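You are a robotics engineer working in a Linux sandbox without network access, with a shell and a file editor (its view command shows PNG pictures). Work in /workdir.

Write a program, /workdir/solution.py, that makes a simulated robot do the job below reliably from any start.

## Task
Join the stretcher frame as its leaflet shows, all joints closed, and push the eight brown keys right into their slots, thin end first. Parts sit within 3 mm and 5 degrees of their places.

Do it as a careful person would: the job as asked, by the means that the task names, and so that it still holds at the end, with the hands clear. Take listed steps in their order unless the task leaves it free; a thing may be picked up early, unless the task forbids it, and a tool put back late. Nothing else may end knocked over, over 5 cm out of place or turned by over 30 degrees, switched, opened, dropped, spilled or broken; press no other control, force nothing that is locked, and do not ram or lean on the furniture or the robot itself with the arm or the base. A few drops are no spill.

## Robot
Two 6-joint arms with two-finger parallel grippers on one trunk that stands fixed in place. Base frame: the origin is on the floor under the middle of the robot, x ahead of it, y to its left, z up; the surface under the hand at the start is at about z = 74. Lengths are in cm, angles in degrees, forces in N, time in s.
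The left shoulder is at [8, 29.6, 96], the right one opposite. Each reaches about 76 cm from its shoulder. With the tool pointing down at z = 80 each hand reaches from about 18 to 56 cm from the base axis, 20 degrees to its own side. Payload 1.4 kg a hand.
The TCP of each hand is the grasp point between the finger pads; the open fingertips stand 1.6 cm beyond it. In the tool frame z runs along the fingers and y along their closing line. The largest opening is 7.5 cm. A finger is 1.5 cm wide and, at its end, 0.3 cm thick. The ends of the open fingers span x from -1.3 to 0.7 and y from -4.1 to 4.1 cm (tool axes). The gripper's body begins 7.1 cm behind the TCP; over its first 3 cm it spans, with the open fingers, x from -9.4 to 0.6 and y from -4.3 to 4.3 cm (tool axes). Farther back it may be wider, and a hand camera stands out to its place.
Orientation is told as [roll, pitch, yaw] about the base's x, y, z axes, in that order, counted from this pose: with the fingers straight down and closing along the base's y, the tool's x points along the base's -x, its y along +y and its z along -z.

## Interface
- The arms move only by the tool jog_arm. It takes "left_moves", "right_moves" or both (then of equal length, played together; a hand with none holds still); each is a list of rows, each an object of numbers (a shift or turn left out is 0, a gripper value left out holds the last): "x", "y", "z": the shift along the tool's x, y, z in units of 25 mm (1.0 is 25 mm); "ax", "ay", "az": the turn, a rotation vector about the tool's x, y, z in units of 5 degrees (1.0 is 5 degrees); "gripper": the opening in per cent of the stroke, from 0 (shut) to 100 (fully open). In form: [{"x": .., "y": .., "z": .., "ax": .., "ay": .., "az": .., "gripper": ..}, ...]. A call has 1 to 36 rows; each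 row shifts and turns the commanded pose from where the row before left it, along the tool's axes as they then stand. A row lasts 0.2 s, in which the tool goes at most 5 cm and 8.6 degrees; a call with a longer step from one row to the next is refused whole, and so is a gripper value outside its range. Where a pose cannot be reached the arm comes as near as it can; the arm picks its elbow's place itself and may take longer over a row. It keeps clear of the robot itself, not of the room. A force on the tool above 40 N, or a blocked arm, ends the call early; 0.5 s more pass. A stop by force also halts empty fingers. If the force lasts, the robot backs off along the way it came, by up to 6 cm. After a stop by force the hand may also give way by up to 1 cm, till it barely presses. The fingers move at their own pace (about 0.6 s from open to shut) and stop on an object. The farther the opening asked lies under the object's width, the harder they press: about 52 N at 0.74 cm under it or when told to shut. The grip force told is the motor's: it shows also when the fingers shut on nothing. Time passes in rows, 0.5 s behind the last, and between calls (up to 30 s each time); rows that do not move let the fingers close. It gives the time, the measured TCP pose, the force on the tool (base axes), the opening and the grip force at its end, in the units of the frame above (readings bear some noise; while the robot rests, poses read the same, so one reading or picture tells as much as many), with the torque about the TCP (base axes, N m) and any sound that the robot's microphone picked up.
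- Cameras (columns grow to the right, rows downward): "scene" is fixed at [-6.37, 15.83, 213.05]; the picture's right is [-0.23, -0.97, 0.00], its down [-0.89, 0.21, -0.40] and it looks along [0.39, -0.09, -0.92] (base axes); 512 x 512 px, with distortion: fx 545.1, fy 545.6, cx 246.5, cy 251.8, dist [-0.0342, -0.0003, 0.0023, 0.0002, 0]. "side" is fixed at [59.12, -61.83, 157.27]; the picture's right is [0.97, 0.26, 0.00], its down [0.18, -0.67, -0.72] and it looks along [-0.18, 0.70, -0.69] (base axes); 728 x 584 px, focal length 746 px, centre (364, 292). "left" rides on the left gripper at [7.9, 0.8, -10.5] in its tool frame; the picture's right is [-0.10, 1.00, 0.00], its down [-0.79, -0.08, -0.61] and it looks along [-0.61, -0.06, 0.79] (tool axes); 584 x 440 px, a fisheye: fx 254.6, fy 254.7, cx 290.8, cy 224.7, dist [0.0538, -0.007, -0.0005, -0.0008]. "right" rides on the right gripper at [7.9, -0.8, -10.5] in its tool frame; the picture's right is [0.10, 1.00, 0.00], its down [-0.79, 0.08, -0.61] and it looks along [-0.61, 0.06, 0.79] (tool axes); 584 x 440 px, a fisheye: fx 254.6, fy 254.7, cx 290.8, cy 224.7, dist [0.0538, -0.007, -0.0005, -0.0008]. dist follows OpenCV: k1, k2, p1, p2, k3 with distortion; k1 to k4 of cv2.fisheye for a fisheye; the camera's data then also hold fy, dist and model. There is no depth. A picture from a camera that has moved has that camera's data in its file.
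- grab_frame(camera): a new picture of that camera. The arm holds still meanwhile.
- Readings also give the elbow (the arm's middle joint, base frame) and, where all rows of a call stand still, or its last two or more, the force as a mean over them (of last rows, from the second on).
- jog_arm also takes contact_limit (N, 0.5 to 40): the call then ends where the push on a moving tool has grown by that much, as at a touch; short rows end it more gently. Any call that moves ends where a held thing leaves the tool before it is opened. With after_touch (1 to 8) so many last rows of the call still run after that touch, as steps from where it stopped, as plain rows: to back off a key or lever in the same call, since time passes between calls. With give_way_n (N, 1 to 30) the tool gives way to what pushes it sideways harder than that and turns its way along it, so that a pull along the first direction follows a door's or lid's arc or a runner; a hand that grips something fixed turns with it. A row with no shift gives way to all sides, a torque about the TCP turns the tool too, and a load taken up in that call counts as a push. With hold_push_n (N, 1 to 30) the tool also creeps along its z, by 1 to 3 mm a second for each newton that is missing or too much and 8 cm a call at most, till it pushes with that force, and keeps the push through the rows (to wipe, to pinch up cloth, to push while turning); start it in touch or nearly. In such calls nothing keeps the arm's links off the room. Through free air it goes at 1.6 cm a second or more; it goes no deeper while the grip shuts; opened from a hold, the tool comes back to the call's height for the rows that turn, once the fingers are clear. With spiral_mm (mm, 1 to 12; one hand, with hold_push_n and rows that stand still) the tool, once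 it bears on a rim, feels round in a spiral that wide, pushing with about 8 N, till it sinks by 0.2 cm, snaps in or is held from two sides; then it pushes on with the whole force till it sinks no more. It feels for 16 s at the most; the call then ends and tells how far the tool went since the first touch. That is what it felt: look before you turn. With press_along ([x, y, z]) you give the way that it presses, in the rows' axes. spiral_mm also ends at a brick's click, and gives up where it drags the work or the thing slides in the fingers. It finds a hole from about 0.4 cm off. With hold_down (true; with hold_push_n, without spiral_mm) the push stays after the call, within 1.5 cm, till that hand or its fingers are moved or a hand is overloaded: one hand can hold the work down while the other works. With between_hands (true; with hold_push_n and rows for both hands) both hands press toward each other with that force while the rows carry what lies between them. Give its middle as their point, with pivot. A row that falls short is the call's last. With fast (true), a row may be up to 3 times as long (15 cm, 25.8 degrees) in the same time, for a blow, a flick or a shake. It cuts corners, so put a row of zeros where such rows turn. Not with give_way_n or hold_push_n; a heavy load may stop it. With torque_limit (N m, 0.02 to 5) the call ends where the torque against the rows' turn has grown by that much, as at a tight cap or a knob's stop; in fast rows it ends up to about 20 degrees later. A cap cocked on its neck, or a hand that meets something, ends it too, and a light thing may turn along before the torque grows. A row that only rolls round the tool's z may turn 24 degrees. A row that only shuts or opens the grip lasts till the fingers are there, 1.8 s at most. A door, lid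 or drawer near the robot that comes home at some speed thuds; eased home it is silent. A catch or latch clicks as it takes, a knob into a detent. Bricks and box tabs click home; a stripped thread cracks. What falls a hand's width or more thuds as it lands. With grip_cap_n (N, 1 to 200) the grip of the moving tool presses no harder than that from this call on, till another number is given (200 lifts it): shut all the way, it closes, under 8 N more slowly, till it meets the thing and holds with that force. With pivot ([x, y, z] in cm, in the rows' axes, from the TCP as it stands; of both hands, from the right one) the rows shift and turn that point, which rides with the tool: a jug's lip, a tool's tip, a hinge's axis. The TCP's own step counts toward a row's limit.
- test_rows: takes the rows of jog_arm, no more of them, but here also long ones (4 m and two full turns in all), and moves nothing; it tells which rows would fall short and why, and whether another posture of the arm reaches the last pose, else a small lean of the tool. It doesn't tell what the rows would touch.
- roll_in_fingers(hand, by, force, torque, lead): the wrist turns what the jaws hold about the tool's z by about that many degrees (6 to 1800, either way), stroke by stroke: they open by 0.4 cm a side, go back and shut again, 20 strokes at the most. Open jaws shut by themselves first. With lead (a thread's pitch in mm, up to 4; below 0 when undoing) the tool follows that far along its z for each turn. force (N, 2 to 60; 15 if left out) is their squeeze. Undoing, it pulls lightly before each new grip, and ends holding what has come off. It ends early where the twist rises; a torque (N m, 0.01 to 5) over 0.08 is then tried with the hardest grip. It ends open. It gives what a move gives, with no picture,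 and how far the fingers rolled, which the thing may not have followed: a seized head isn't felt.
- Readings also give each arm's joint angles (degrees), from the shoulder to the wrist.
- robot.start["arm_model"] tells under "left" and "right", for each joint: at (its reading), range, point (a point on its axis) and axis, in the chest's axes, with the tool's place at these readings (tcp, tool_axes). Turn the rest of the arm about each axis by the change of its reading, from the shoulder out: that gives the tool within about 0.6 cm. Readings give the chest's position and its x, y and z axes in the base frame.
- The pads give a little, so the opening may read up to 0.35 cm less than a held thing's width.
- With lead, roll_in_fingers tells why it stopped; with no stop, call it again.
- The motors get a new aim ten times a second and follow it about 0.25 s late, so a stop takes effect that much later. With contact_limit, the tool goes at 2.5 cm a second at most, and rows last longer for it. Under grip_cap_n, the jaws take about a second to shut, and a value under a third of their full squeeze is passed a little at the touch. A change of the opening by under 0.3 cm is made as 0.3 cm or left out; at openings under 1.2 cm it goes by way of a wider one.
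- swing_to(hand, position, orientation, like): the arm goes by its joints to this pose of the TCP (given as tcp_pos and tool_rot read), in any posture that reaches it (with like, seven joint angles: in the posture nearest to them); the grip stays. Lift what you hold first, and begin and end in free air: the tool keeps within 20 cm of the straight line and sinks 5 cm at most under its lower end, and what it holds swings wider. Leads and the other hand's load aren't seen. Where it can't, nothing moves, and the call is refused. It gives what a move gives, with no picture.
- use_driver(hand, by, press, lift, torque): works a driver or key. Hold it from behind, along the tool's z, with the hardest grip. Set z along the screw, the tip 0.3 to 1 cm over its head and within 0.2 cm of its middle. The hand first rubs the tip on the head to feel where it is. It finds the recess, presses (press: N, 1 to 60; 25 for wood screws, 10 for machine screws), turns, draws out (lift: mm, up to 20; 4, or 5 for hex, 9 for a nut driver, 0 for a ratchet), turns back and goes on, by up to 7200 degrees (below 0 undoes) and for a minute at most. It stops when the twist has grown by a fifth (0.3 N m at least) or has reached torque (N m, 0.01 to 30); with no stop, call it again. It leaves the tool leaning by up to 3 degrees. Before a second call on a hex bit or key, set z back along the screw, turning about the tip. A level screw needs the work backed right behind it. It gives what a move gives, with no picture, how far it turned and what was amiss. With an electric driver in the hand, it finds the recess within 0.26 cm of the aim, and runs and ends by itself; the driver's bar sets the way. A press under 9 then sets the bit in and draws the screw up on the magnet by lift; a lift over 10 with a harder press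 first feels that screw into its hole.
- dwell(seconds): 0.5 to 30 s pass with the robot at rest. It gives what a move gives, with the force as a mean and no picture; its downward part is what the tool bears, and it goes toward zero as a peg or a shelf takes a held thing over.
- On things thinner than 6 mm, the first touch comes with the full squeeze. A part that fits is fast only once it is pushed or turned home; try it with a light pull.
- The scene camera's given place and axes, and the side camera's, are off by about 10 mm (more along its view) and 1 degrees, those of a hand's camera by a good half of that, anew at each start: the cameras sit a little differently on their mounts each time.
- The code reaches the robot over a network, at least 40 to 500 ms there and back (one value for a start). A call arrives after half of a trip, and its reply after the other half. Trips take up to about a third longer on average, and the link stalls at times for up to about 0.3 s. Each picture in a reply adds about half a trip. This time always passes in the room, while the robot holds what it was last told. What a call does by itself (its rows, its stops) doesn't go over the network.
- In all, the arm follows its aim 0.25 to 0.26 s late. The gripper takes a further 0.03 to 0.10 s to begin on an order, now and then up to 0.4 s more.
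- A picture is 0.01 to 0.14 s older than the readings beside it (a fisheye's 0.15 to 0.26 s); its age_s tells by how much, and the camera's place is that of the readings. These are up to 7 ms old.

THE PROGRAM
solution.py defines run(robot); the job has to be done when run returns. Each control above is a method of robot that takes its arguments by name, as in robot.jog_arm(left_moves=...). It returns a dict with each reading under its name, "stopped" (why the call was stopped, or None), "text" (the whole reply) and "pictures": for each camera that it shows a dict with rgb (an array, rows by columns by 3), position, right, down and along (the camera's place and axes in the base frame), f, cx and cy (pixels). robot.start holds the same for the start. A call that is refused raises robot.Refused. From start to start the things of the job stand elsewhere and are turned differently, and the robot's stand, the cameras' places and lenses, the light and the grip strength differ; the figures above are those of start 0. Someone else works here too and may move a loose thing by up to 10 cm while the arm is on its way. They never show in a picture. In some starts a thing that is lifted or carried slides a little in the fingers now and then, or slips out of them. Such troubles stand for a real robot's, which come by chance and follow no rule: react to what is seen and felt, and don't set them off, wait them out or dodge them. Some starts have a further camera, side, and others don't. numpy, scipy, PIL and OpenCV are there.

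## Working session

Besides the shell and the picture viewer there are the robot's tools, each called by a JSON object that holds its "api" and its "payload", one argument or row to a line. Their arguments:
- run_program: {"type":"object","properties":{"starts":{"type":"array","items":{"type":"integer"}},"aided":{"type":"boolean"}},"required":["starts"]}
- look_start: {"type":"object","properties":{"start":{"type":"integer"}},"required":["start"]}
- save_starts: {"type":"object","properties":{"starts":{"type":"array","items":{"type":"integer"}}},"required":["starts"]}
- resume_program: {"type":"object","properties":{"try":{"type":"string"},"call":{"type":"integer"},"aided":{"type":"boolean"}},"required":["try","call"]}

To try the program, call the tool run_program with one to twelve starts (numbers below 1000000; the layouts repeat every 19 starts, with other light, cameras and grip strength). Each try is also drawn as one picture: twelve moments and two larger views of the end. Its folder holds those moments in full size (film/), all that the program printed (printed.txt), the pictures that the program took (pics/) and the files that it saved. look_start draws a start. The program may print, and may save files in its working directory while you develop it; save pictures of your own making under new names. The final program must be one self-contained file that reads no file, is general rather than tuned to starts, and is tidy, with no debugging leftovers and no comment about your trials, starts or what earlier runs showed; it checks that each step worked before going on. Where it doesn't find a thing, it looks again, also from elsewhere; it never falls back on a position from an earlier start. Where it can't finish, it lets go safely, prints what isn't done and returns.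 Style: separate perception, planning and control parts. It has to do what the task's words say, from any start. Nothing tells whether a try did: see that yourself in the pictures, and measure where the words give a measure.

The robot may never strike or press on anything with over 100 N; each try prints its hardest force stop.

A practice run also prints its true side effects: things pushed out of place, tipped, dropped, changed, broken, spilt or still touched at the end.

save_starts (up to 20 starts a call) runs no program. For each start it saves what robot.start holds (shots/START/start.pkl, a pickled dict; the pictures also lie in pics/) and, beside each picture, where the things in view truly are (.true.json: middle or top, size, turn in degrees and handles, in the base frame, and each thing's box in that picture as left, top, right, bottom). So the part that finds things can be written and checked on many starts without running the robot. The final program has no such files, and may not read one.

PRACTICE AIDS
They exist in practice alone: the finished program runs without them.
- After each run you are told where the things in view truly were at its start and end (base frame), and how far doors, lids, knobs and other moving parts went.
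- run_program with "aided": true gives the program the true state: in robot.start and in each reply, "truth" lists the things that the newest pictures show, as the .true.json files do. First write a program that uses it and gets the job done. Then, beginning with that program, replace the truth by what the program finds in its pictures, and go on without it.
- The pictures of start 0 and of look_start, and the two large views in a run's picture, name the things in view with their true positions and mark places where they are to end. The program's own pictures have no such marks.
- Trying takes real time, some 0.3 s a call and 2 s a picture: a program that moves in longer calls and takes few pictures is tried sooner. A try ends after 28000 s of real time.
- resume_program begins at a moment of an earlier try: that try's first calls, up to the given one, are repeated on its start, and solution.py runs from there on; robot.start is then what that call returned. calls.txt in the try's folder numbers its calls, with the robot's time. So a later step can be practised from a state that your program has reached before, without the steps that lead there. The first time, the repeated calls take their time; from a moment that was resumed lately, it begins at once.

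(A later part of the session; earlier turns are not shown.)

```bash
cd /workdir && cat src/50_holds.py src/55_space.py src/60_plan.py
```

```text
# ======================================================================================
# Planning: the frame's layout and the ways to take hold of its parts
# ======================================================================================

FRAME_DEPTH = BAR_WIDTH + 2 * SHORT_HALF        # from the stamped bar's middle to the other long bar's
STAGING_GAP = TENON_LENGTH + 0.6                # how far from home a part is laid down before it is slid in
LEAST_WAIT = FRAME_DEPTH + 2 * STAGING_GAP      # where the other long bar leaves just enough room for that
KEY_HOME, KEY_ENTRY, KEY_READY = 2.4, 1.6, -1.2     # depths of a key's tip in its slot
KEY_CAUGHT = 0.22                                   # a tip that is seen this deep has found its slot
KEY_SPAN = BAR_WIDTH + 2 * KEY_HALF - KEY_HOME
KEY_SLANT = 7.0                                 # the second key of a corner passes the first at this angle

# Homes in the stamped bar's frame; the slots of the short bars face inward.
SHORT_HOMES = [flat(side * CORNER_AT, FRAME_DEPTH / 2, 0, side * 90) for side in (1, -1)]
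BRACE_HOMES = [flat(0, FRAME_DEPTH / 2, 0, yaw) for yaw in (90, -90)]
CLOSING_HOME = flat(0, FRAME_DEPTH, 0, 180)

Hold = namedtuple("Hold", "tool opening cost skew")
Zone = namedtuple("Zone", "pose half")


class Holds:
    """A family of tool poses in a part's frame, as arrays."""

    def __init__(self, holds):
        self.holds = holds
        self.tools, self.openings, self.costs, self.skews = (np.array(column) for column in zip(*holds))

    def __getitem__(self, index):
        return self.holds[index]


def tool_at(tip, flip, pitch, skew):
    """The tool with its fingertips about a point: pitched about its closing line, then skewed about the part's x."""
    matrix = rot((skew, 0, 0)) @ rot((0, pitch, 0)) @ rot((0, 0, flip)) @ TOOL_DOWN
    return pose(tip - matrix @ (0.1, 0, 1.6), matrix)


def tip_drop(pitch, skew, opening):
    """How far the fingertips' lowest corner lies under their middle."""
    return 0.6 * abs(np.sin(np.radians(pitch))) + (opening / 2 + 0.3) * abs(np.sin(np.radians(skew)))


def bar_hold(width, at, flip, pitch, skew):
    """A skewed hold bears on the far top edge and low on the near face; the bar then rolls flat against the pads."""
    sine, cosine = np.sin(np.radians(abs(skew))), np.cos(np.radians(skew))
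    opening = width * cosine + 2.7 * sine + (1.2 if skew else 1.6)
    height = 0.5 + tip_drop(pitch, skew, opening) - BAR_HEIGHT / 2
    aside = (0.35 - height) * np.tan(np.radians(skew))
    cost = 0.08 * abs(at) + (pitch / 30) ** 2 + (skew / 12) ** 2
    return Hold(tool_at(np.array([at, aside, height]), flip, pitch, skew), opening, cost, skew)


def key_hold(flip, pitch, skew):
    """Keys are held by the head, with the fingertips hardly under their lower face."""
    tip = np.array([-2.0, 0, tip_drop(pitch, 0, 0) - 0.18])
    return Hold(tool_at(tip, flip, pitch, skew), 3.2, (pitch / 9) ** 2 + (skew / 12) ** 2, skew)


@functools.cache
def holds_for(shape):
    """The upright holds on a part, and all holds: those once for each skew, in the same order."""
    if shape is KEY:
        holds = [key_hold(flip, pitch, skew) for skew in (0, 8, -8, 16, -16, 23, -23)
                 for flip in (0, 180) for pitch in (0, 7, -7, 14, -14)]
    else:
        places = (0, 3, -3, 4.5, -4.5) if shape is LONG else (0, 1.5, -1.5, 5, -5)
        holds = [bar_hold(2 * shape.corners[0, :, 1].max(), at, flip, pitch, skew)
                 for skew in (0, 8, -8, 15, -15, 21, -21) for at in places for flip in (0, 180)
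                 for pitch in (0, 12, -12, 24, -24, 35, -35, 45, -45)]
    return Holds([hold for hold in holds if not hold.skew]), Holds(holds)


@functools.cache
def hooks_for(shape):
    """Shut fingers laid over a bar's far top edge, or a tenon's, to draw it nearer."""
    edges = [(at, shape.corners[0, :, 1].max(), BAR_HEIGHT / 2, flip) for flip in (0, 180)
             for at in ((0, 6, -6, 12, -12, 18, -18) if shape is LONG else (0, 5.5, -5.5))]
    if shape is not LONG:
        edges += [(at, TENON_WIDTH / 2, TENON_HEIGHT / 2, flip) for at, flip in ((8.3, 0), (-8.3, 180))]
    hooks = []
    for (at, half, top, flip), side, lean, pitch in itertools.product(edges, (1, -1), range(30, 63, 4),
                                                                      (0, 15, -15, 30, -30)):
        tool = tool_at(np.array([at, side * half, top]), flip, pitch, side * lean)
        tool = tool @ pose((0, 0.45 * np.sign(tool[2, 1]), 1.0))
        hooks.append(Hold(tool, 0.0, (lean / 30) ** 2 + (pitch / 30) ** 2, side * lean))
    return Holds(hooks)


@functools.cache
def squeezes_for(corner):
    """Jaws across a key that is home and its bar, in the key's frame; corner is the side of a key to keep clear of."""
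    holds = []
    for flip, pitch, skew in itertools.product((90, -90), (0, 12, -12, 22, -22), (0, 7, -7, 13, -13)):
        turn = flat(0, 0, 0, 90)
        tool = turn @ tool_at(np.zeros(3), flip - 90, pitch, skew)
        if tool[1, 0] * corner < 0 and tool[1, 2] * corner < -0.01:
            continue
        aside = -corner * (0.25 if tool[1, 0] * corner > 0 else 0.5)
        inner = -KEY_SPAN / 2 * tool[2, 1] * np.sign(tool[0, 1])
        tool = shifted(tool, (KEY_SPAN / 2 - KEY_HALF, aside, tip_drop(pitch, 0, 0) - 0.55 - inner))
        holds.append(Hold(tool, 7.5, (pitch / 15) ** 2 + (skew / 7) ** 2 + abs(aside), skew))
    return Holds(holds)


class Slot:
    """A key slot. corner is the side, in the key's frame, on which the corner's first key stands (0: it is the first)."""

    def __init__(self, bar, at):
        self.bar, self.at = bar, at
        self.corner = np.sign(at) if bar.shape is SHORT else 0

    def key_at(self, depth, slanted=False):
        """The pose of a key whose tip is this deep in the slot."""
        tip = flat(self.at, BAR_WIDTH / 2 - depth, 0, -90 + slanted * self.corner * KEY_SLANT)
        return self.bar.pose @ tip @ pose((-KEY_HALF, 0, 0))

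    def tip_of(self, key):
        """Where a key's tip is: its depth, and how far it is to the side and above."""
        return apply(inverse(self.key_at(0)) @ key.pose, (KEY_HALF, 0, 0)) - (KEY_HALF, 0, 0)

    def holds(self, key):
        depth, aside, above = self.tip_of(key)
        return KEY_CAUGHT < depth < KEY_HOME + 0.7 and abs(aside) < 0.7 and abs(above) < 0.6


def slots_of(longs, shorts):
    """The eight slots in the leaflet's order."""
    return ([Slot(bar, side * LONG_SLOT_AT) for bar in longs for side in (1, -1)]
            + [Slot(bar, side * SHORT_SLOT_AT) for bar in shorts for side in (1, -1)])


@functools.cache
def footprint(shape):
    """Points that cover a part's underside."""
    points = []
    for block in shape.corners[shape.material != HOLE]:
        (x0, y0, z), (x1, y1, _) = block.min(0), block.max(0)
        points.append(lattice(np.linspace(x0, x1, int((x1 - x0) / 1.3) + 2), (y0, 0, y1), [z]))
    return np.vstack(points)


def zones_at(shape, where, margin=0.3):
    """The areas that must be free to lay a bar down at this pose: its own, and that of the fingers."""
    return [Zone(where, shape.half[:2] + margin), Zone(where, np.array([5.5, 3.6]) + margin)]


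def within(points, zones):
    """For each row of points, whether any of them lies in a zone."""
    hit = np.zeros(points.shape[:-2], bool)
    for zone in zones:
        hit |= (np.abs(apply(inverse(zone.pose), points)[..., :2]) < zone.half).all(-1).any(-1)
    return hit


# ======================================================================================
# Planning: room for the hand, and paths through it
# ======================================================================================

LEAST_MARGIN = 2.0      # to the joints' limits, in a plan
BLOCKED = 8.0           # the cost of moving a part out of the way first
LOW_LIFT = 1.3          # how high a part is carried over the bare bench
NEAREST_X = 18.0        # how near to the robot's stand a carried part may come


def hand_outline():
    """Points on the shut hand, and the side to which each one goes as the fingers open."""
    rows = []
    depths, *columns = np.array(FINGER_SECTIONS).T
    for z, side in itertools.product((1.6, 0.9, 0.1, -1.1, -2.5, -3.8, -5.2), (1, -1)):
        x0, x1, inner, outer = (np.interp(z, depths, column) for column in columns)
        rows += [(x, side * outer, z, side) for x in np.linspace(x0, x1, int((x1 - x0) / 1.3) + 2)]
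    body = lattice((-9.8, -6.2, -2.6, 1), (-4.7, -1.6, 1.6, 4.7), [-6.8], [0])
    wrist = lattice((-11, -4.5, 2), (-6, 0, 6), (-13, -21), [0])
    camera = lattice((6, 10.5), (-3, 0, 3), (-8.3, -14), [0])
    rows = np.vstack([rows, body, wrist, camera])
    return rows[:, :3], rows[:, 3:] * (0, 0.5, 0)


HAND_POINTS, HAND_SPREAD = hand_outline()


def hand_at(tools, openings):
    """Points on the hand at each pose."""
    local = HAND_POINTS + np.asarray(openings)[..., None, None] * HAND_SPREAD
    return local @ np.swapaxes(tools[..., :3, :3], -1, -2) + tools[..., None, :3, 3]


def in_reach(hand, tools):
    """The poses, drawn toward the arm's base as far as its elbow and wrist need."""
    inward = unit((hand.kinematics.base - tools[..., :3, 3]) * (1, 1, 0))
    for _ in range(20):
        joints = hand.joints_for(tools)
        tools = shifted(tools, 0.4 * inward * ((joints[..., 2:3] < 39) | (joints[..., 3:4] > hand.kinematics.range[3, 1] - 2)))
    return tools


class Space:
    """Height maps of what is in the way: hard for what stays, soft for what may be there, loose for the parts."""

    def __init__(self, terrain, loose=(), fixed=()):
        self.bench, self.things = terrain.bench, list(loose)
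        self.soft = cv2.dilate(terrain.top, disc(2))
        self.hard = np.minimum(self.soft, SURE_HEIGHT)
        self.loose = np.full_like(self.hard, TABLE_Z)
        self.labels = np.zeros(self.hard.shape, np.int32)
        for thing in fixed:
            self.draw(self.hard, thing, 0)
        for index, thing in enumerate(loose):
            self.draw(self.loose, thing, 1 << index)

    def draw(self, heights, thing, label):
        margin = 0 if thing.shape is RACK else 0.25
        for block in apply(thing.pose, thing.shape.corners[thing.shape.material != HOLE]):
            hull = cv2.convexHull(np.stack(cells_of(block)[::-1], 1))
            mask = cv2.fillConvexPoly(np.zeros(heights.shape, np.uint8), hull, 1)
            mask = cv2.polylines(mask, [hull], True, 1, 2 if margin else 1) > 0
            heights[mask] = np.maximum(heights[mask], block[:, 2].max() + margin)
            self.labels[mask] |= label

    def rate(self, hand, tools, openings, least=LEAST_MARGIN):
        """The cost of having the tool at each pose, and the loose things that it would touch, as bits."""
        margins = np.minimum(hand.margins(tools), hand.margins(shifted(tools, 3 * UP)) + 1)
        cost, touched = np.full(margins.shape, np.inf), np.zeros(margins.shape, np.int32)
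        ok = margins >= least
        points = hand_at(tools[ok], np.broadcast_to(openings, margins.shape)[ok])
        cells, z = cells_of(points), points[..., 2]
        touched[ok] = np.bitwise_or.reduce(np.where(z < self.loose[cells], self.labels[cells], 0), -1)
        doubtful = (z < self.soft[cells]).mean(-1)
        cost[ok] = np.where((z < self.hard[cells]).any(-1), np.inf,
                            2 * (doubtful > 0) + 20 * doubtful + (np.maximum(10 - margins[ok], 0) / 6) ** 2)
        return cost + BLOCKED * (touched != 0), touched

    def rate_holds(self, hand, poses, holds):
        """Like rate, for each of the holds on a part at each of the poses."""
        cost, touched = self.rate(hand, poses[..., None, :, :] @ holds.tools, holds.openings)
        return cost + holds.costs, touched

    def free_holds(self, hand, poses, holds):
        """The cost of the holds that touch nothing at these poses."""
        cost, touched = self.rate_holds(hand, poses, holds)
        return np.where(touched, np.inf, cost)

    def named(self, bits):
        return [thing for index, thing in enumerate(self.things) if bits >> index & 1]

    def room(self):
        """The distance from each cell to the nearest thing."""
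        free = np.maximum(self.hard, self.loose) <= TABLE_Z
        return cv2.distanceTransform(free.astype(np.uint8), cv2.DIST_L2, 5) * CELL

    def rise(self, points, clearance, heights=None):
        """How far each row of points must rise to clear what lies under it."""
        cells = cells_of(points)
        under = np.maximum(self.hard, self.loose)[cells] if heights is None else heights[cells]
        return (under + clearance - points[..., 2]).max(-1)

    def travel(self, hand, target, opening):
        """Poses for the empty hand on its way to the target, by its joints and over everything."""
        start, end = hand.joints, hand.kinematics.solve(hand.reading_for(target))
        count = int(max(np.abs(end - start).max() / 8, norm(target[:3, 3] - hand.tool[:3, 3]) / 3)) + 2
        tools = np.array([hand.tool_at(joints) for joints in np.linspace(start, end, count)])
        points = hand_at(tools, max(opening, hand.opening))
        way = np.r_[0, np.cumsum(np.linalg.norm(np.diff(tools[:, :3, 3], axis=0), axis=1))]
        doubt = np.minimum(self.rise(points, 1.0, self.soft), np.minimum(way, way[-1] - way))
        lifts = maximum_filter1d(np.maximum(self.rise(points, 1.5), 0), 3)
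        return list(in_reach(hand, shifted(tools, np.maximum(lifts, doubt)[:, None] * UP))) + [target]

    def carry(self, hand, thing, goal):
        """Poses for the hand that take the thing in it to right above a goal, or None if there is no way."""
        to_tool, start = inverse(thing.grip), thing.pose
        base = hand.kinematics.base
        first, last = hand.joints, hand.joints_for(goal @ to_tool)
        expected = (last - first)[[0, 5]] @ hand.kinematics.axes[[0, 5], 2]
        turn = expected + wrap(yaw_of(goal) - yaw_of(start) - expected)
        tilt = rot_vector(level(start, 0)[:3, :3].T @ start[:3, :3])
        ends = np.array([start[:2, 3], goal[:2, 3]])
        vias = [ends.mean(0)] + list(base[:2] + lattice((30, 36, 42), (-18, -12, -6, 0, 6)) * (1, np.sign(base[1])))
        sway = 1.0 + 0.12 * np.abs(footprint(thing.shape)[:, 0])
        options = []
        for via, care in itertools.product(vias, (1, 0)):
            legs = np.linalg.norm(ends - via, axis=1)
            spin = abs(turn) / 6
            for share in (0, 1) if via is not vias[0] else (0,):
                marks = np.cumsum([0, legs[0] + spin * (1 - share) / 2, spin * share, legs[1] + spin * (1 - share) / 2])
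                marks += np.arange(4) * 1e-3
                steps = np.linspace(0, marks[-1], int(marks[-1] / 1.5) + 2)
                x, y = (np.interp(steps, marks, (a, b, b, c)) for a, b, c in zip(ends[0], via, ends[1]))
                yaw = yaw_of(start) + turn * np.interp(steps, marks, (0, (1 - share) / 2, (1 + share) / 2, 1))
                tilts = Rotation.from_rotvec(np.outer(1 - steps / marks[-1], tilt), degrees=True).as_matrix()
                poses = flat(x, y, TABLE_Z, yaw)
                poses[:, :3, :3] = poses[:, :3, :3] @ tilts
                load = apply(poses, footprint(thing.shape))
                over = np.maximum(self.hard, self.loose)[cells_of(load)] > TABLE_Z
                lifts = np.maximum(self.rise(load, LOW_LIFT + care * over * sway), self.rise(hand_at(poses @ to_tool, hand.opening), 0.9))
                lifts = maximum_filter1d(lifts, 5)
                lifts[0], lifts[-1] = (max(lift, p[2, 3] + 0.8 - TABLE_Z) for lift, p in zip(lifts[[0, -1]], (start, goal)))
                tools = shifted(poses, lifts[:, None] * UP) @ to_tool
                doubt = (self.rise(load + lifts[:, None, None] * UP, 0, self.soft) > 0).sum()
                smooth = np.abs(np.diff(hand.joints_for(tools), axis=0)).max() < 40
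                if smooth and hand.margins(tools).min() >= -1 and load[..., 0].min() > NEAREST_X:
                    options.append((marks[-1] + 2 * lifts.max() + 30 * doubt + 25 * (1 - care), list(tools)))
        return min(options, key=lambda option: option[0])[1] if options else None


# ======================================================================================
# Planning: where to build, how to get each part there, and where to look from
# ======================================================================================

REGRASP = 3.0       # the cost of laying a part down and taking it again

Grasp = namedtuple("Grasp", "name hold cost blockers")
Pull = namedtuple("Pull", "name hold length result cost blockers")


def rest_height(shape):
    return TABLE_Z + shape.corners[0, :, 2].max()


class Route:
    """The cheapest way to get a part to one of some goals, by way of free spots; without goals, to any free spot.

    A goal is a list of poses that the part passes in one hold; it is carried to the first of them.
    """

    def __init__(self, planner, thing, goals=(), clear=()):
        self.hands, self.thing, self.goals = planner.world.hands, thing, goals
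        self.space = space = planner.space(thing)
        upright, self.holds = holds_for(thing.shape)
        self.spots, price = planner.spots(thing.shape, space, clear)
        places = np.array([space.free_holds(hand, self.spots, upright) for hand in self.hands.values()])
        self.goal_space = planner.space(*planner.world.keys) if thing.shape is KEY else space
        final = np.full((len(HANDS), len(upright.costs)), np.inf)
        for goal in goals:
            final = np.minimum(final, [self.goal_space.free_holds(hand, np.array(goal), upright).max(0)
                                       for hand in self.hands.values()])
        self.to_go = price if not goals else np.full(len(price), np.inf)
        for _ in range(3):
            by_spot = (places + self.to_go[:, None]).min(1, initial=np.inf)
            if goals:
                onward = np.minimum(final, by_spot)
                self.to_go = (places + onward[:, None]).min((0, 2)) + REGRASP + price
        repeats = len(self.holds.costs) // len(upright.costs)
        may_finish = (self.holds.skews == 0) | (thing.shape is not KEY)
        self.onward = np.minimum(np.where(may_finish, np.tile(final, repeats), np.inf), np.tile(by_spot, repeats))
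        self.to_go = self.to_go + 0.02 * np.linalg.norm(self.spots[:, :2, 3] - thing.pose[:2, 3], axis=1)

    def grasp(self, most_skew):
        """The best hold to begin with, or None if the part can't be taken where it lies."""
        options = []
        for (name, hand), onward in zip(self.hands.items(), self.onward):
            cost, touched = self.space.rate_holds(hand, self.thing.pose, self.holds)
            cost = np.where(np.abs(self.holds.skews) > most_skew, np.inf, cost + onward)
            best = cost.argmin()
            options.append(Grasp(name, self.holds[best], cost[best], self.space.named(touched[best])))
        best = min(options, key=lambda option: option.cost)
        return best if np.isfinite(best.cost) else None

    def destination(self, name, may_finish):
        """With the part in hand: where to take it, the path, and whether that is a goal."""
        hand, to_tool = self.hands[name], inverse(self.thing.grip)
        options = []
        for goal in self.goals if may_finish else ():
            cost, touched = self.goal_space.rate(hand, np.array(goal) @ to_tool, hand.opening + 1.3, 0.0)
            options.append((np.inf if touched.any() else cost.max(), goal[0], True))
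        cost, touched = self.space.rate(hand, shifted(self.spots @ to_tool, 0.4 * UP), hand.opening + 1.3, 1.0)
        cost = np.where(touched, np.inf, cost) + self.to_go
        options += [(cost[k], self.spots[k], False) for k in np.argsort(cost)[:12]]
        for cost, where, is_goal in sorted(options, key=lambda option: option[0]):
            path = self.space.carry(hand, self.thing, where) if np.isfinite(cost) else None
            if path:
                return where, path, is_goal
        raise Setback("no way to carry the part on")


class Planner:
    """Chooses the frame's site, holds, pulls and viewpoints from what is believed."""

    def __init__(self, eyes):
        self.eyes, self.world = eyes, eyes.world
        self.site = None        # the stamped bar's pose in the finished frame
        self.wait = LEAST_WAIT  # how far from it the other long bar waits
        self.joined = []        # the parts that are in the frame, which stay
        self.viewed = []

    def space(self, *without):
        things = [thing for thing in self.world.things if thing not in without]
        fixed = [thing for thing in things if thing in self.joined or thing.shape is RACK]
        return Space(self.eyes.terrain, [thing for thing in things if thing not in fixed], fixed)

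    def choose_site(self):
        """Finds the place on the bare bench at which the hands do all the joining and keying most easily."""
        space = Space(self.eyes.terrain, fixed=[self.world.rack])
        sites = flat(*lattice(np.arange(42, 64, 0.75), np.arange(-34, 35, 2), [BAR_Z], 90 + np.arange(-12, 13, 4)).T)
        around = lattice(np.linspace(-22.5, 22.5, 31), np.linspace(-4, LEAST_WAIT + 1.5, 18), [0])
        cells = cells_of(apply(sites, around))
        sites = sites[(space.bench[cells] & (space.hard[cells] <= TABLE_Z)).all(1)]
        if not len(sites):
            raise Setback("no room on the bench for the frame")
        longs = [Body(LONG, home) for home in (pose(), CLOSING_HOME)]
        shorts = [Body(SHORT, home) for home in SHORT_HOMES]
        tasks = [(bar.pose, holds_for(bar.shape)[0]) for bar in longs + shorts]
        for slot in slots_of(longs, shorts):
            tasks += [(slot.key_at(KEY_ENTRY + 0.6), holds_for(KEY)[0]), (slot.key_at(KEY_HOME), squeezes_for(slot.corner))]
        cost = np.zeros(len(sites))
        for where, holds in tasks:
            each = [space.rate_holds(hand, sites @ where, holds)[0].min(1) for hand in self.world.hands.values()]
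            cost += np.minimum(np.min(each, 0), 50)
        cost += 0.05 * np.abs(np.degrees(np.arctan2(sites[:, 1, 0], sites[:, 0, 0])) - 90)
        self.site, self.wait = sites[cost.argmin()], LEAST_WAIT
        while self.wait < LEAST_WAIT + 2:
            cells = cells_of(apply(self.site @ flat(0, self.wait + 1.0, 0), footprint(LONG)))
            if not (space.bench[cells] & (space.hard[cells] <= TABLE_Z)).all():
                break
            self.wait += 0.25
        return cost.min()

    def lanes(self):
        """The strips in which the three short pieces are laid down and slid home."""
        return [Zone(self.site @ flat(at, FRAME_DEPTH / 2 + STAGING_GAP, 0, 90), np.array([9.3, 3.9]))
                for at in (CORNER_AT, 0, -CORNER_AT)]

    def waiting_place(self):
        return self.site @ flat(0, self.wait, 0, 180)

    def spots(self, shape, space, clear):
        """Free level poses for a part outside the zones to keep clear, and a price for each."""
        rows = lattice(CORNER_AT / 6 * np.arange(-22, 23), self.wait / 8 * np.arange(-4, 11),
                       [rest_height(shape) - BAR_Z], np.arange(0, 360, 30))
        spots = level(self.site, BAR_Z) @ flat(*rows.T)
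        points = apply(spots, footprint(shape))
        cells = cells_of(points)
        room = space.room()[cells].min(1)
        wider = [Zone(zone.pose, zone.half + 0.25) for zone in clear]
        free = space.bench[cells].all(1) & (room > (1.8 if shape is KEY else 0.2)) & ~within(points, wider)
        price = 0.4 * np.maximum(3 - room, 0)
        if shape is not KEY:
            later = self.lanes() + zones_at(LONG, self.site, 0.55) + zones_at(LONG, self.waiting_place(), 0.55)
            price += 2.0 * sum(within(points, [zone]) for zone in later)
        return spots[free], price[free]

    def lying_in(self, zones, *without):
        """The loose parts that reach into these zones."""
        return [thing for thing in self.space(*without).things if within(apply(thing.pose, footprint(thing.shape)), zones)]

    def hold_for(self, poses, holds, *without):
        """The best hold that serves at all of these poses of a part."""
        space, options = self.space(*without), []
        for name, hand in self.world.hands.items():
            cost, touched = space.rate_holds(hand, np.array(poses), holds)
            best = cost.max(0).argmin()
            bits = np.bitwise_or.reduce(touched[:, best])
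            options.append(Grasp(name, holds[best], cost[:, best].max(), space.named(bits)))
        best = min(options, key=lambda option: option.cost)
        if not np.isfinite(best.cost):
            raise Setback("no hand reaches the part")
        return best

    def pull_for(self, bar, most_skew):
        """The best way to draw a bar that lies too far off toward an arm."""
        space, hooks, holds = self.space(bar), hooks_for(bar.shape), holds_for(bar.shape)[1]
        allowed = np.abs(holds.skews) <= most_skew
        places, sides = np.round(hooks.tools[:, :3, :] @ (0.1, 0, 0.6, 1), 1)[:, 0], np.sign(hooks.skews)
        options = []
        for name, hand in self.world.hands.items():
            side = np.sign((bar.pose[:3, 3] - hand.kinematics.base) @ bar.pose[:3, 1])
            cost, touched = space.rate_holds(hand, bar.pose @ pose((0, 0.3 * side, 0)), hooks)
            for at, length in itertools.product(np.unique(places), (2.5, 4.5, 7.0)):
                best = np.where((places == at) & (sides == side), cost, np.inf).argmin()
                poses = [bar.pose @ drawn(bar.shape, at, -side * part) for part in np.linspace(0.5, length + 0.7, 5)]
                if not np.isfinite(cost[best]) or places[best] != at or abs(yaw_of(inverse(bar.pose) @ poses[-1])) > 30:
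                    continue
                cells = cells_of(apply(np.array(poses), footprint(bar.shape)))
                if not space.bench[cells].all() or (space.hard[cells] > TABLE_Z).any():
                    continue
                result = bar.pose @ drawn(bar.shape, at, -side * length)
                after = min(min(space.rate_holds(other, result, holds)[0][allowed].min(),
                                14 - 0.3 * min(other.margins(result @ holds.tools[allowed]).max(), 0))
                            for other in self.world.hands.values())
                bits = touched[best] | np.bitwise_or.reduce(space.labels[cells], None)
                options.append(Pull(name, hooks[best], length, result,
                                    cost[best] + after + BLOCKED * (bits != 0), space.named(bits)))
        if not options:
            raise Setback("a part lies out of reach")
        return min(options, key=lambda option: option.cost)

    def viewpoint(self, points, normal, names=HANDS, height=86.0):
        """The hand and pose from which to see these points of a face best, other than those used lately."""
        space, options = self.space(), []
        for name in names:
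            hand = self.world.hands[name]
            tools = shifted(view_poses(), (*hand.kinematics.base[:2], height))
            cameras = tools @ hand.mount
            rays = points - cameras[:, None, :3, 3]
            pixels = hand.lens.pixels(rays @ cameras[:, :3, :3])
            fingers = Body(gripper_shape(7.5, 0.6), inverse(hand.mount), rides=True)
            clear = cv2.erode((hand.lens.usable & ~silhouette(hand.lens, [fingers]).astype(bool)).astype(np.uint8), disc(12))
            facing = np.maximum(-unit(rays) @ normal, 0)
            worth = (sample(clear, pixels) * facing ** 1.5 * 25 / np.maximum(np.linalg.norm(rays, axis=-1), 20)).mean(1)
            cost = space.rate(hand, tools, 7.5, 6.0)[0] + 50 * (space.rise(hand_at(tools, 7.5), 2.5) > 0)
            for used in self.viewed[-5:]:
                cost += 8 * np.exp(-np.linalg.norm(cameras[:, :3, 3] - used, axis=1) / 6)
            score = worth - 0.03 * cost
            options.append((score.max(), name, tools[score.argmax()]))
        _, name, tool = max(options, key=lambda option: option[0])
        self.viewed.append((tool @ self.world.hands[name].mount)[:3, 3])
        return name, tool


def drawn(shape, at, length):
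    """How a bar moves, in its own frame, when it is drawn sideways at this place: off its middle, it swings."""
    if at == 0:
        return pose((0, length, 0))
    arm = np.sign(at) * np.hypot(at, 0.95 * shape.half[0])
    return flat(at - arm, 0, 0, np.degrees(length / arm)) @ pose((arm - at, 0, 0))


@functools.cache
def view_poses():
    """Poses to look from, about an arm's base and at height 0."""
    rows = lattice(np.arange(24, 65, 6), np.arange(-70, 71, 10), (-90, -45, 0, 45, 90), (0, 20, 40))
    return np.array([flat(0, 0, 0, swing) @ pose((radius, 0, 0), rot((0, -lean, 0)) @ rot((0, 0, yaw)) @ TOOL_DOWN)
                     for radius, swing, yaw, lean in rows])
```

```bash
cd /workdir && cat src/35_search.py | sed -n 1,135p; cat dev/harness.py; cat dev/f.sh dev/s.sh dev/k.sh
```

```text
# ======================================================================================
# Perception: finding parts anywhere in a picture, and telling them apart
# ======================================================================================


def silhouette(view, bodies):
    """The pixels that these bodies cover."""
    mask = np.zeros(view.usable.shape, np.uint8)
    for body in bodies:
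        place = view.local(body)
        for corners in body.shape.corners:
            steps = np.linspace(0, 1, 9)[:, None, None]
            points = apply(place, corners[:4] + steps * (corners[4:] - corners[:4]))
            for piece in zip(points, points[1:]):
                piece = np.vstack(piece)
                piece = piece[piece[:, 2] > 0.5]
                if len(piece) > 2:
                    cv2.fillConvexPoly(mask, cv2.convexHull(np.rint(view.pixels(piece)).astype(np.int32)), 1)
    return mask


def overhead(view, image, xs, ys, z):
    """An image as it lies on a level grid; rows follow x and columns y."""
    points = np.stack(np.broadcast_arrays(xs[:, None], ys[None], z), -1)
    return sample(image.astype(np.float32), view.project(points))


def disc(radius):
    size = 2 * int(round(radius)) + 1
    return cv2.getStructuringElement(cv2.MORPH_ELLIPSE, (size, size))


@functools.cache
def stencil(shape, yaw, step):
    """Weights that are positive on a shape's footprint and negative on a ring around it."""
    corners = apply(flat(0, 0, 0, yaw), shape.corners)[..., 1::-1] / step
    half = int(np.abs(corners).max()) + 5
    inside = np.zeros((2 * half + 1,) * 2, np.uint8)
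    for block in corners:
        cv2.fillConvexPoly(inside, cv2.convexHull(np.rint(16 * (block + half)).astype(np.int32)), 1, shift=4)
    ring, core = cv2.dilate(inside, disc(3)) - inside, cv2.erode(inside, disc(1))
    return (core / core.sum() - ring / ring.sum()).astype(np.float32)


def search(view, shape, height, others, centre, radius):
    """Yields rough level poses of a shape at this height whose footprint has the right colour, the best first.

    Only the square of this radius about the centre is searched; others are the bodies that are accounted for.
    """
    length, width = 2 * shape.half[:2]
    step = 0.16 if shape is KEY else 0.33
    xs, ys = (np.arange(c - radius - length / 2, c + radius + length / 2, step) for c in centre[:2])
    if shape is KEY:
        image, others = view.colours.key, [body for body in others if body.shape.material[0] != WOOD]
    else:
        image = cv2.morphologyEx(view.colours.wood, cv2.MORPH_CLOSE, disc(4 if view.fisheye else 1))
    hidden = np.maximum(silhouette(view, others), ~view.usable)
    levels = height + 0.8 * shape.corners[0, :2, 2]
    column = np.min([overhead(view, np.maximum(image, hidden), xs, ys, z) for z in levels], 0)
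    unknown = np.min([overhead(view, hidden, xs, ys, z) for z in levels], 0)
    evidence = column * (2 - unknown) - 1
    yaws = np.arange(0, 180, 2 if shape is LONG else 6)
    scores = np.array([cv2.filter2D(evidence, -1, stencil(shape, yaw, step)) for yaw in yaws])
    best, cells = scores.max(0), np.stack(np.broadcast_arrays(xs[:, None], ys, height), -1)
    while best.max() > 1.1:
        i, j = np.unravel_index(best.argmax(), best.shape)
        found = flat(*cells[i, j], yaws[scores[:, i, j].argmax()])
        near = np.abs(apply(inverse(found), cells))
        best[(near[..., 0] < 0.7 * length) & (near[..., 1] < 0.9 * width)] = 0
        yield found


def snapped(view, shape, where, others, spread=(0.6, 0.6, 0.002, 0.02, 0.02, 4.0)):
    """A body of this shape, moved from a rough pose onto the picture's edges; merit tells how well it fits."""
    body, axes = Body(shape, where), both(where[:3, :3])
    scenery = [Body(other.shape, other.pose, other.rides, traced=False) for other in others]
    _, outline = fit(view, [body] + scenery, [body], axes @ spread_of(*spread) @ axes.T,
                     (12, 8, 5, 3, 2) if view.fisheye else (4, 3, 2, 2))
    body.merit = float(np.mean(outline.good / (1 + (outline.error / 0.4) ** 2))) if body.shown else 0.0
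    return body


def surface(view, body, points):
    """Where points on a body's surface lie in the picture, and whether each is in plain sight."""
    local = apply(view.local(body), points.reshape(-1, 3))
    distance, _, _ = cast(view, view.bodies, unit(local))
    pixels = view.pixels(local)
    seen = view.inside(pixels) & (np.abs(distance - np.linalg.norm(local, axis=1)) < 0.15)
    return pixels.reshape(points.shape[:-1] + (2,)), seen.reshape(points.shape[:-1])


def absent(view, body):
    """Whether the place where a body's top should show has plainly not its colour."""
    half = body.shape.half
    reach = SHORT_HALF if body.shape in (SHORT, BRACE) else half[0]
    points = lattice(np.linspace(-0.9, 0.9, 16) * reach, (-0.2 * half[1], 0.2 * half[1]), [half[2]])
    pixels, seen = surface(view, body, points)
    colour = sample(view.colours.key if body.shape is KEY else view.colours.wood, pixels)
    return seen.sum() >= 8 and colour[seen].mean() < 0.6


def hole_cue(view, body):
    """Evidence that a bar's holes are in the face that its pose names (above 0) or in the opposite one.

    A face that looks blank counts for little, since a hole seen from above shows its lit floor.
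    """
    evidence = 0.0
    patch = lattice((0.0, -1.9, 1.9), [0], np.linspace(-0.4, 0.4, 5)).reshape(3, 5, 3)
    for side in (1, -1):
        for centre in body.shape.holes[np.abs(body.shape.holes[:, 0]) < CORNER_AT - 1]:
            pixels, seen = surface(view, body, centre * (1, side, 1) + patch)
            if seen.all() and norm(pixels[0, -1] - pixels[0, 0]) > 3:
                bright = np.log(sample(view.rgb, pixels)[..., :2].mean(2) + 5)
                evidence += side * np.clip(((bright[1:].min(0) - bright[0]).max() - 0.12) / 0.2, -0.1, 1)
    return evidence


def stamp_cue(view, body):
    """How much darker and bluer than elsewhere the most inked stretch of a long bar's top is."""
    across = np.linspace(-1.2, 1.2, 13)
    points = lattice(np.arange(-18, 18.1, 0.2), across, [BAR_HEIGHT / 2]).reshape(-1, len(across), 3)
    pixels, seen = surface(view, body, points)
    seen = seen.all(1) & (np.linalg.norm(pixels[:, -1] - pixels[:, 0], axis=1) > 5)
    if seen.sum() < 60:
        return 0.0
    logs = np.log(sample(view.rgb, pixels[seen]) + 5)
    contrast = logs[:, 3:-3] - logs[:, [0, 1, -2, -1]].mean(1, keepdims=True)
    contrast -= np.median(contrast, 0)
    ink = np.minimum(-contrast[..., 0], contrast[..., 2] - contrast[..., 0]).mean(1)
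    return np.convolve(ink, np.ones(25) / 25, "valid").max()


# ---------------- development harness (not part of the final program) ----------------
import pickle,time,json,io,os,sys,traceback
np.set_printoptions(precision=2,suppress=True,linewidth=200)
LOG=open('log.txt','w',buffering=1)
def say(*a): print(*a,file=LOG)
def pp(p):
    e=Rotation.from_matrix(p[:3,:3]).as_euler('xyz',degrees=True);return f'[{p[0,3]:.2f} {p[1,3]:.2f} {p[2,3]:.2f}|{e[0]:.1f} {e[1]:.1f} {e[2]:.1f}]'
class Spy:
    def __init__(s,robot): s.robot=robot;s.n=0;s.start=robot.start;s.Refused=robot.Refused;s.last=robot.start;s.truth=None
    def __getattr__(s,name):
        f=getattr(s.robot,name)
        def g(**k):
            s.n+=1;r=f(**k);s.truth=r.get('truth') or s.truth
            if name=='jog_arm':
                s.last=r;h='left' if 'left_moves' in k else 'right'
                extra=[l for l in r['text'].split('\n') if l and not l.startswith(('left_','right_','chest','clock','left joints','right joints','stops so far','truth'))]
                say(f"      #{s.n} {h[0]} n={len(k[h+'_moves'])} t={r['clock']} p={r[h+'_tcp_pos']} r={r[h+'_tool_rot']} F={r[h+'_ft_force']} w={r[h+'_grip_width']} g={r[h+'_grip_force']}",'EVENT '+str(extra) if extra else '')
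            return r
        return g
SHAPES=dict(LONG=LONG,SHORT=SHORT,BRACE=BRACE,KEY=KEY,RACK=RACK)
class _P(pickle.Pickler):
    def persistent_id(s,o):
        if isinstance(o,Spy): return ('robot',)
        if isinstance(o,Shape):
            for k,v in SHAPES.items():
                if v is o: return ('g',k)
        if isinstance(o,type) and globals().get(o.__name__) is o and o.__module__==World.__module__: return ('g',o.__name__)
class _U(pickle.Unpickler):
    def persistent_load(s,p): return s.robot if p[0]=='robot' else globals()[p[1]]
JOB=None;SPY=None
def nm(t):
    W=JOB.world
    return {LONG:'S' if t is max(W.longs,key=lambda b:b.stamp) else 'L',SHORT:'s',BRACE:'b',KEY:'k',RACK:'r'}[t.shape]+str(W.all.index(t))
def show(a):
    if isinstance(a,Thing): return nm(a)+(pp(a.pose) if a.pose is not None else '')
    if isinstance(a,Arm): return a.name
    if isinstance(a,Hold): z=a.tool[:3,2];return f'hold(at{a.tool[0,3]+1.6*z[0]:.1f} flip{int(a.tool[0,0]>0)} p{np.degrees(np.arcsin(z[0])):.0f} sk{a.skew})'
    if isinstance(a,(Grasp,Pull)): return a.name+' '+show(a.hold)+f' c{a.cost:.1f}'
    if isinstance(a,Slot): return f'slot({nm(a.bar)},{a.at})'
    if isinstance(a,np.ndarray): return pp(a) if a.shape==(4,4) else str(a.mean(0)) if a.ndim==2 else str(a)
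    if isinstance(a,(str,float,int)): return str(a)
    return ''
def truth_of(t):
    names={LONG:'stretcher bar',SHORT:'short',BRACE:'brace',KEY:'canvas key',RACK:'key rest'}
    c=[x for x in SPY.truth or [] if names[t.shape] in x['name'] and (t.shape is not LONG or 'short' not in x['name'])]
    if not c: return ''
    x=min(c,key=lambda x:norm(x['centre']-t.pose[:3,3]));return f" T{x['centre']} {x['yaw']}"
def dump(view,name):
    im=cv2.resize(view.rgb.astype(np.uint8)[...,::-1],None,fx=2,fy=2,interpolation=cv2.INTER_CUBIC)
    o=getattr(view,'outline',None)
    if o is not None and hasattr(o,'target'):
        for p,k in zip(o.target-o.error[:,None]*o.normals,o.good):
            cv2.circle(im,tuple(np.rint(((p+.5)*2-.5)*16).astype(int).tolist()),14,(255,0,0) if k else (0,0,255),-1,cv2.LINE_AA,4)
    os.makedirs('fit',exist_ok=True);cv2.imwrite(f'fit/{name}.jpg',im,[1,80])
def trace_calls(cls,names,indent):
    for name in names:
        def make(name,f):
            def g(self,*a,**k):
                say(indent+name,*filter(None,map(show,a)));return f(self,*a,**k)
            return g
        setattr(cls,name,make(name,getattr(cls,name)))
trace_calls(Skills,'survey view take lay pull slide line_up ease straighten glide enter advance aim squeeze put_down'.split(),'  ')
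trace_calls(Job,['bring','close_up'],' ')
_look=Eyes.look
def look(self,camera):
    t=time.process_time();v=_look(self,camera);W=self.world;dump(v,f'{SPY.n:03d}_{camera}')
    out=f'    look {SPY.n} {camera} {time.process_time()-t:.1f}s '+' '.join(f'{nm(t)}:{t.matched}/{t.shown}'+('' if t in v.seen else '!') for t in W.things if t.shown>5 and (t.shape is not KEY or t.holder or t.share<.6))
    out+=''.join(' LOST '+nm(t) for t in W.all if t.lost)
    F=JOB.frame
    for t in W.things:
        if t.holder:
            out+=f'\n      held {nm(t)} {pp(t.pose)} grip {pp(t.grip)}{truth_of(t)}'
            if F and t in F.homes and F.lined_up(t,7): out+=f' misfit {np.array(F.misfit(t))} off {F.off_line(t):.2f} S {pp(F.stamped.pose)}'
            if F and t.shape is KEY:
                s=min(F.slots,key=lambda s:norm(s.tip_of(t)))
                if norm(s.tip_of(t))<4: out+=f' tip {s.tip_of(t)} open {F.openness():.2f}'
    say(out);return v
Eyes.look=look
_note=Job.note
def note(self,e):
    say('SETBACK',SPY.n,e,[f.name for f in traceback.extract_tb(e.__traceback__)][1:]);_note(self,e)
Job.note=note
def status():
    F=JOB.frame
    if not F: return ' '.join(f'{nm(t)}({t.pose[0,3]:.1f},{t.pose[1,3]:.1f},{yaw_of(t.pose):.0f})f{t.facing:.1f}' for t in JOB.world.longs+JOB.world.pieces if not t.lost)
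    return ' '.join(f'{nm(b)}{np.array(F.misfit(b))}' for b in F.homes if F.lined_up(b,7))+' keys '+' '.join(f'{s.tip_of(F.key_in(s))[0]:.2f}' for s in F.slots if F.key_in(s))
_find=Job.find_parts
def find_parts(self):
    say(f'STEP {SPY.n} t={SPY.last["clock"]}',status());os.makedirs('ck',exist_ok=True)
    with open(f'ck/{SPY.n:04d}.pkl','wb') as f: _P(f).dump((SPY.n,self))
    if globals().get('STOP_AT') and SPY.n>STOP_AT: raise GiveUp('dev stop')
    return _find(self)
Job.find_parts=find_parts
def run(robot):
    global JOB,SPY
    SPY=Spy(robot);t=time.time()
    try:
        if globals().get('RESUME'):
            u=_U(open(RESUME,'rb'));u.robot=SPY;SPY.n,JOB=u.load()
        else: JOB=Job(SPY)
        JOB.run();say('END',SPY.n,status(),f'{time.time()-t:.0f}s cpu {time.process_time():.0f}')
        robot.grab_frame(camera='scene')
    except Exception:
        say('CRASH',traceback.format_exc());print('CRASH')
#!/bin/bash
# f.sh run from to : compact log between call numbers
awk -v a=$2 -v b=${3:-99999} '{n=0} /^STEP|^SETBACK/{n=$2} /^    look/{n=$2} /^      #/{n=substr($1,2)} n{cur=n+0} cur>=a&&cur<=b' /workdir/runs/$1/log.txt | sed 's/ r0:[0-9/!]*//; s/ S \[\([0-9. -]*\) 7[0-9.]*|[^ ]* [^ ]* / S[\1 /; s/ t=[0-9.]* p=/ /; s/ g=[0-9.]* $//; s/ [a-zA-Z][0-9]*:[0-9/]*!\( \|$\)/ /g; s/ [a-zA-Z][0-9]*:[0-9/]*!\( \|$\)/ /g; s/^ *//; s/, /,/g' | cut -c1-${W:-190}
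#!/bin/bash
# s.sh run : one line per run, with distinct setbacks
for d in /workdir/runs/$1*; do echo "== $(basename $d) $(grep -E '^(END|CRASH)' $d/log.txt | cut -c1-210)"; grep '^SETBACK' $d/log.txt | sed "s/, 'g'//g; s/'//g" | awk '{n=$2;$1="";$2="";k=substr($0,1,60) substr($0,index($0,"["));if(!(k in c)){o[++m]=k};c[k]++;if(c[k]<5)a[k]=a[k]" "n} END{for(i=1;i<=m;i++)print "   " c[o[i]]"x @"a[o[i]]":" o[i]}' | cut -c1-200; done
#!/bin/bash
# k.sh run : key entries in brief
for d in /workdir/runs/$1*; do echo "== $(basename $d)"; awk '/^  enter/{printf "\n%s %s:",$2,$3;on=1} /^STEP/{on=0} on&&/^  aim/{printf " AIM"} on&&/^  advance/{printf " ADV"} on&&/ tip /{s=$0;sub(/.* tip /,"",s);gsub(/  +/," ",s);sub(/\[ /,"[",s);sub(/ open /,"o",s);gsub(/0\./,".",s);printf " %s",s} END{print ""}' $d/log.txt; done
```

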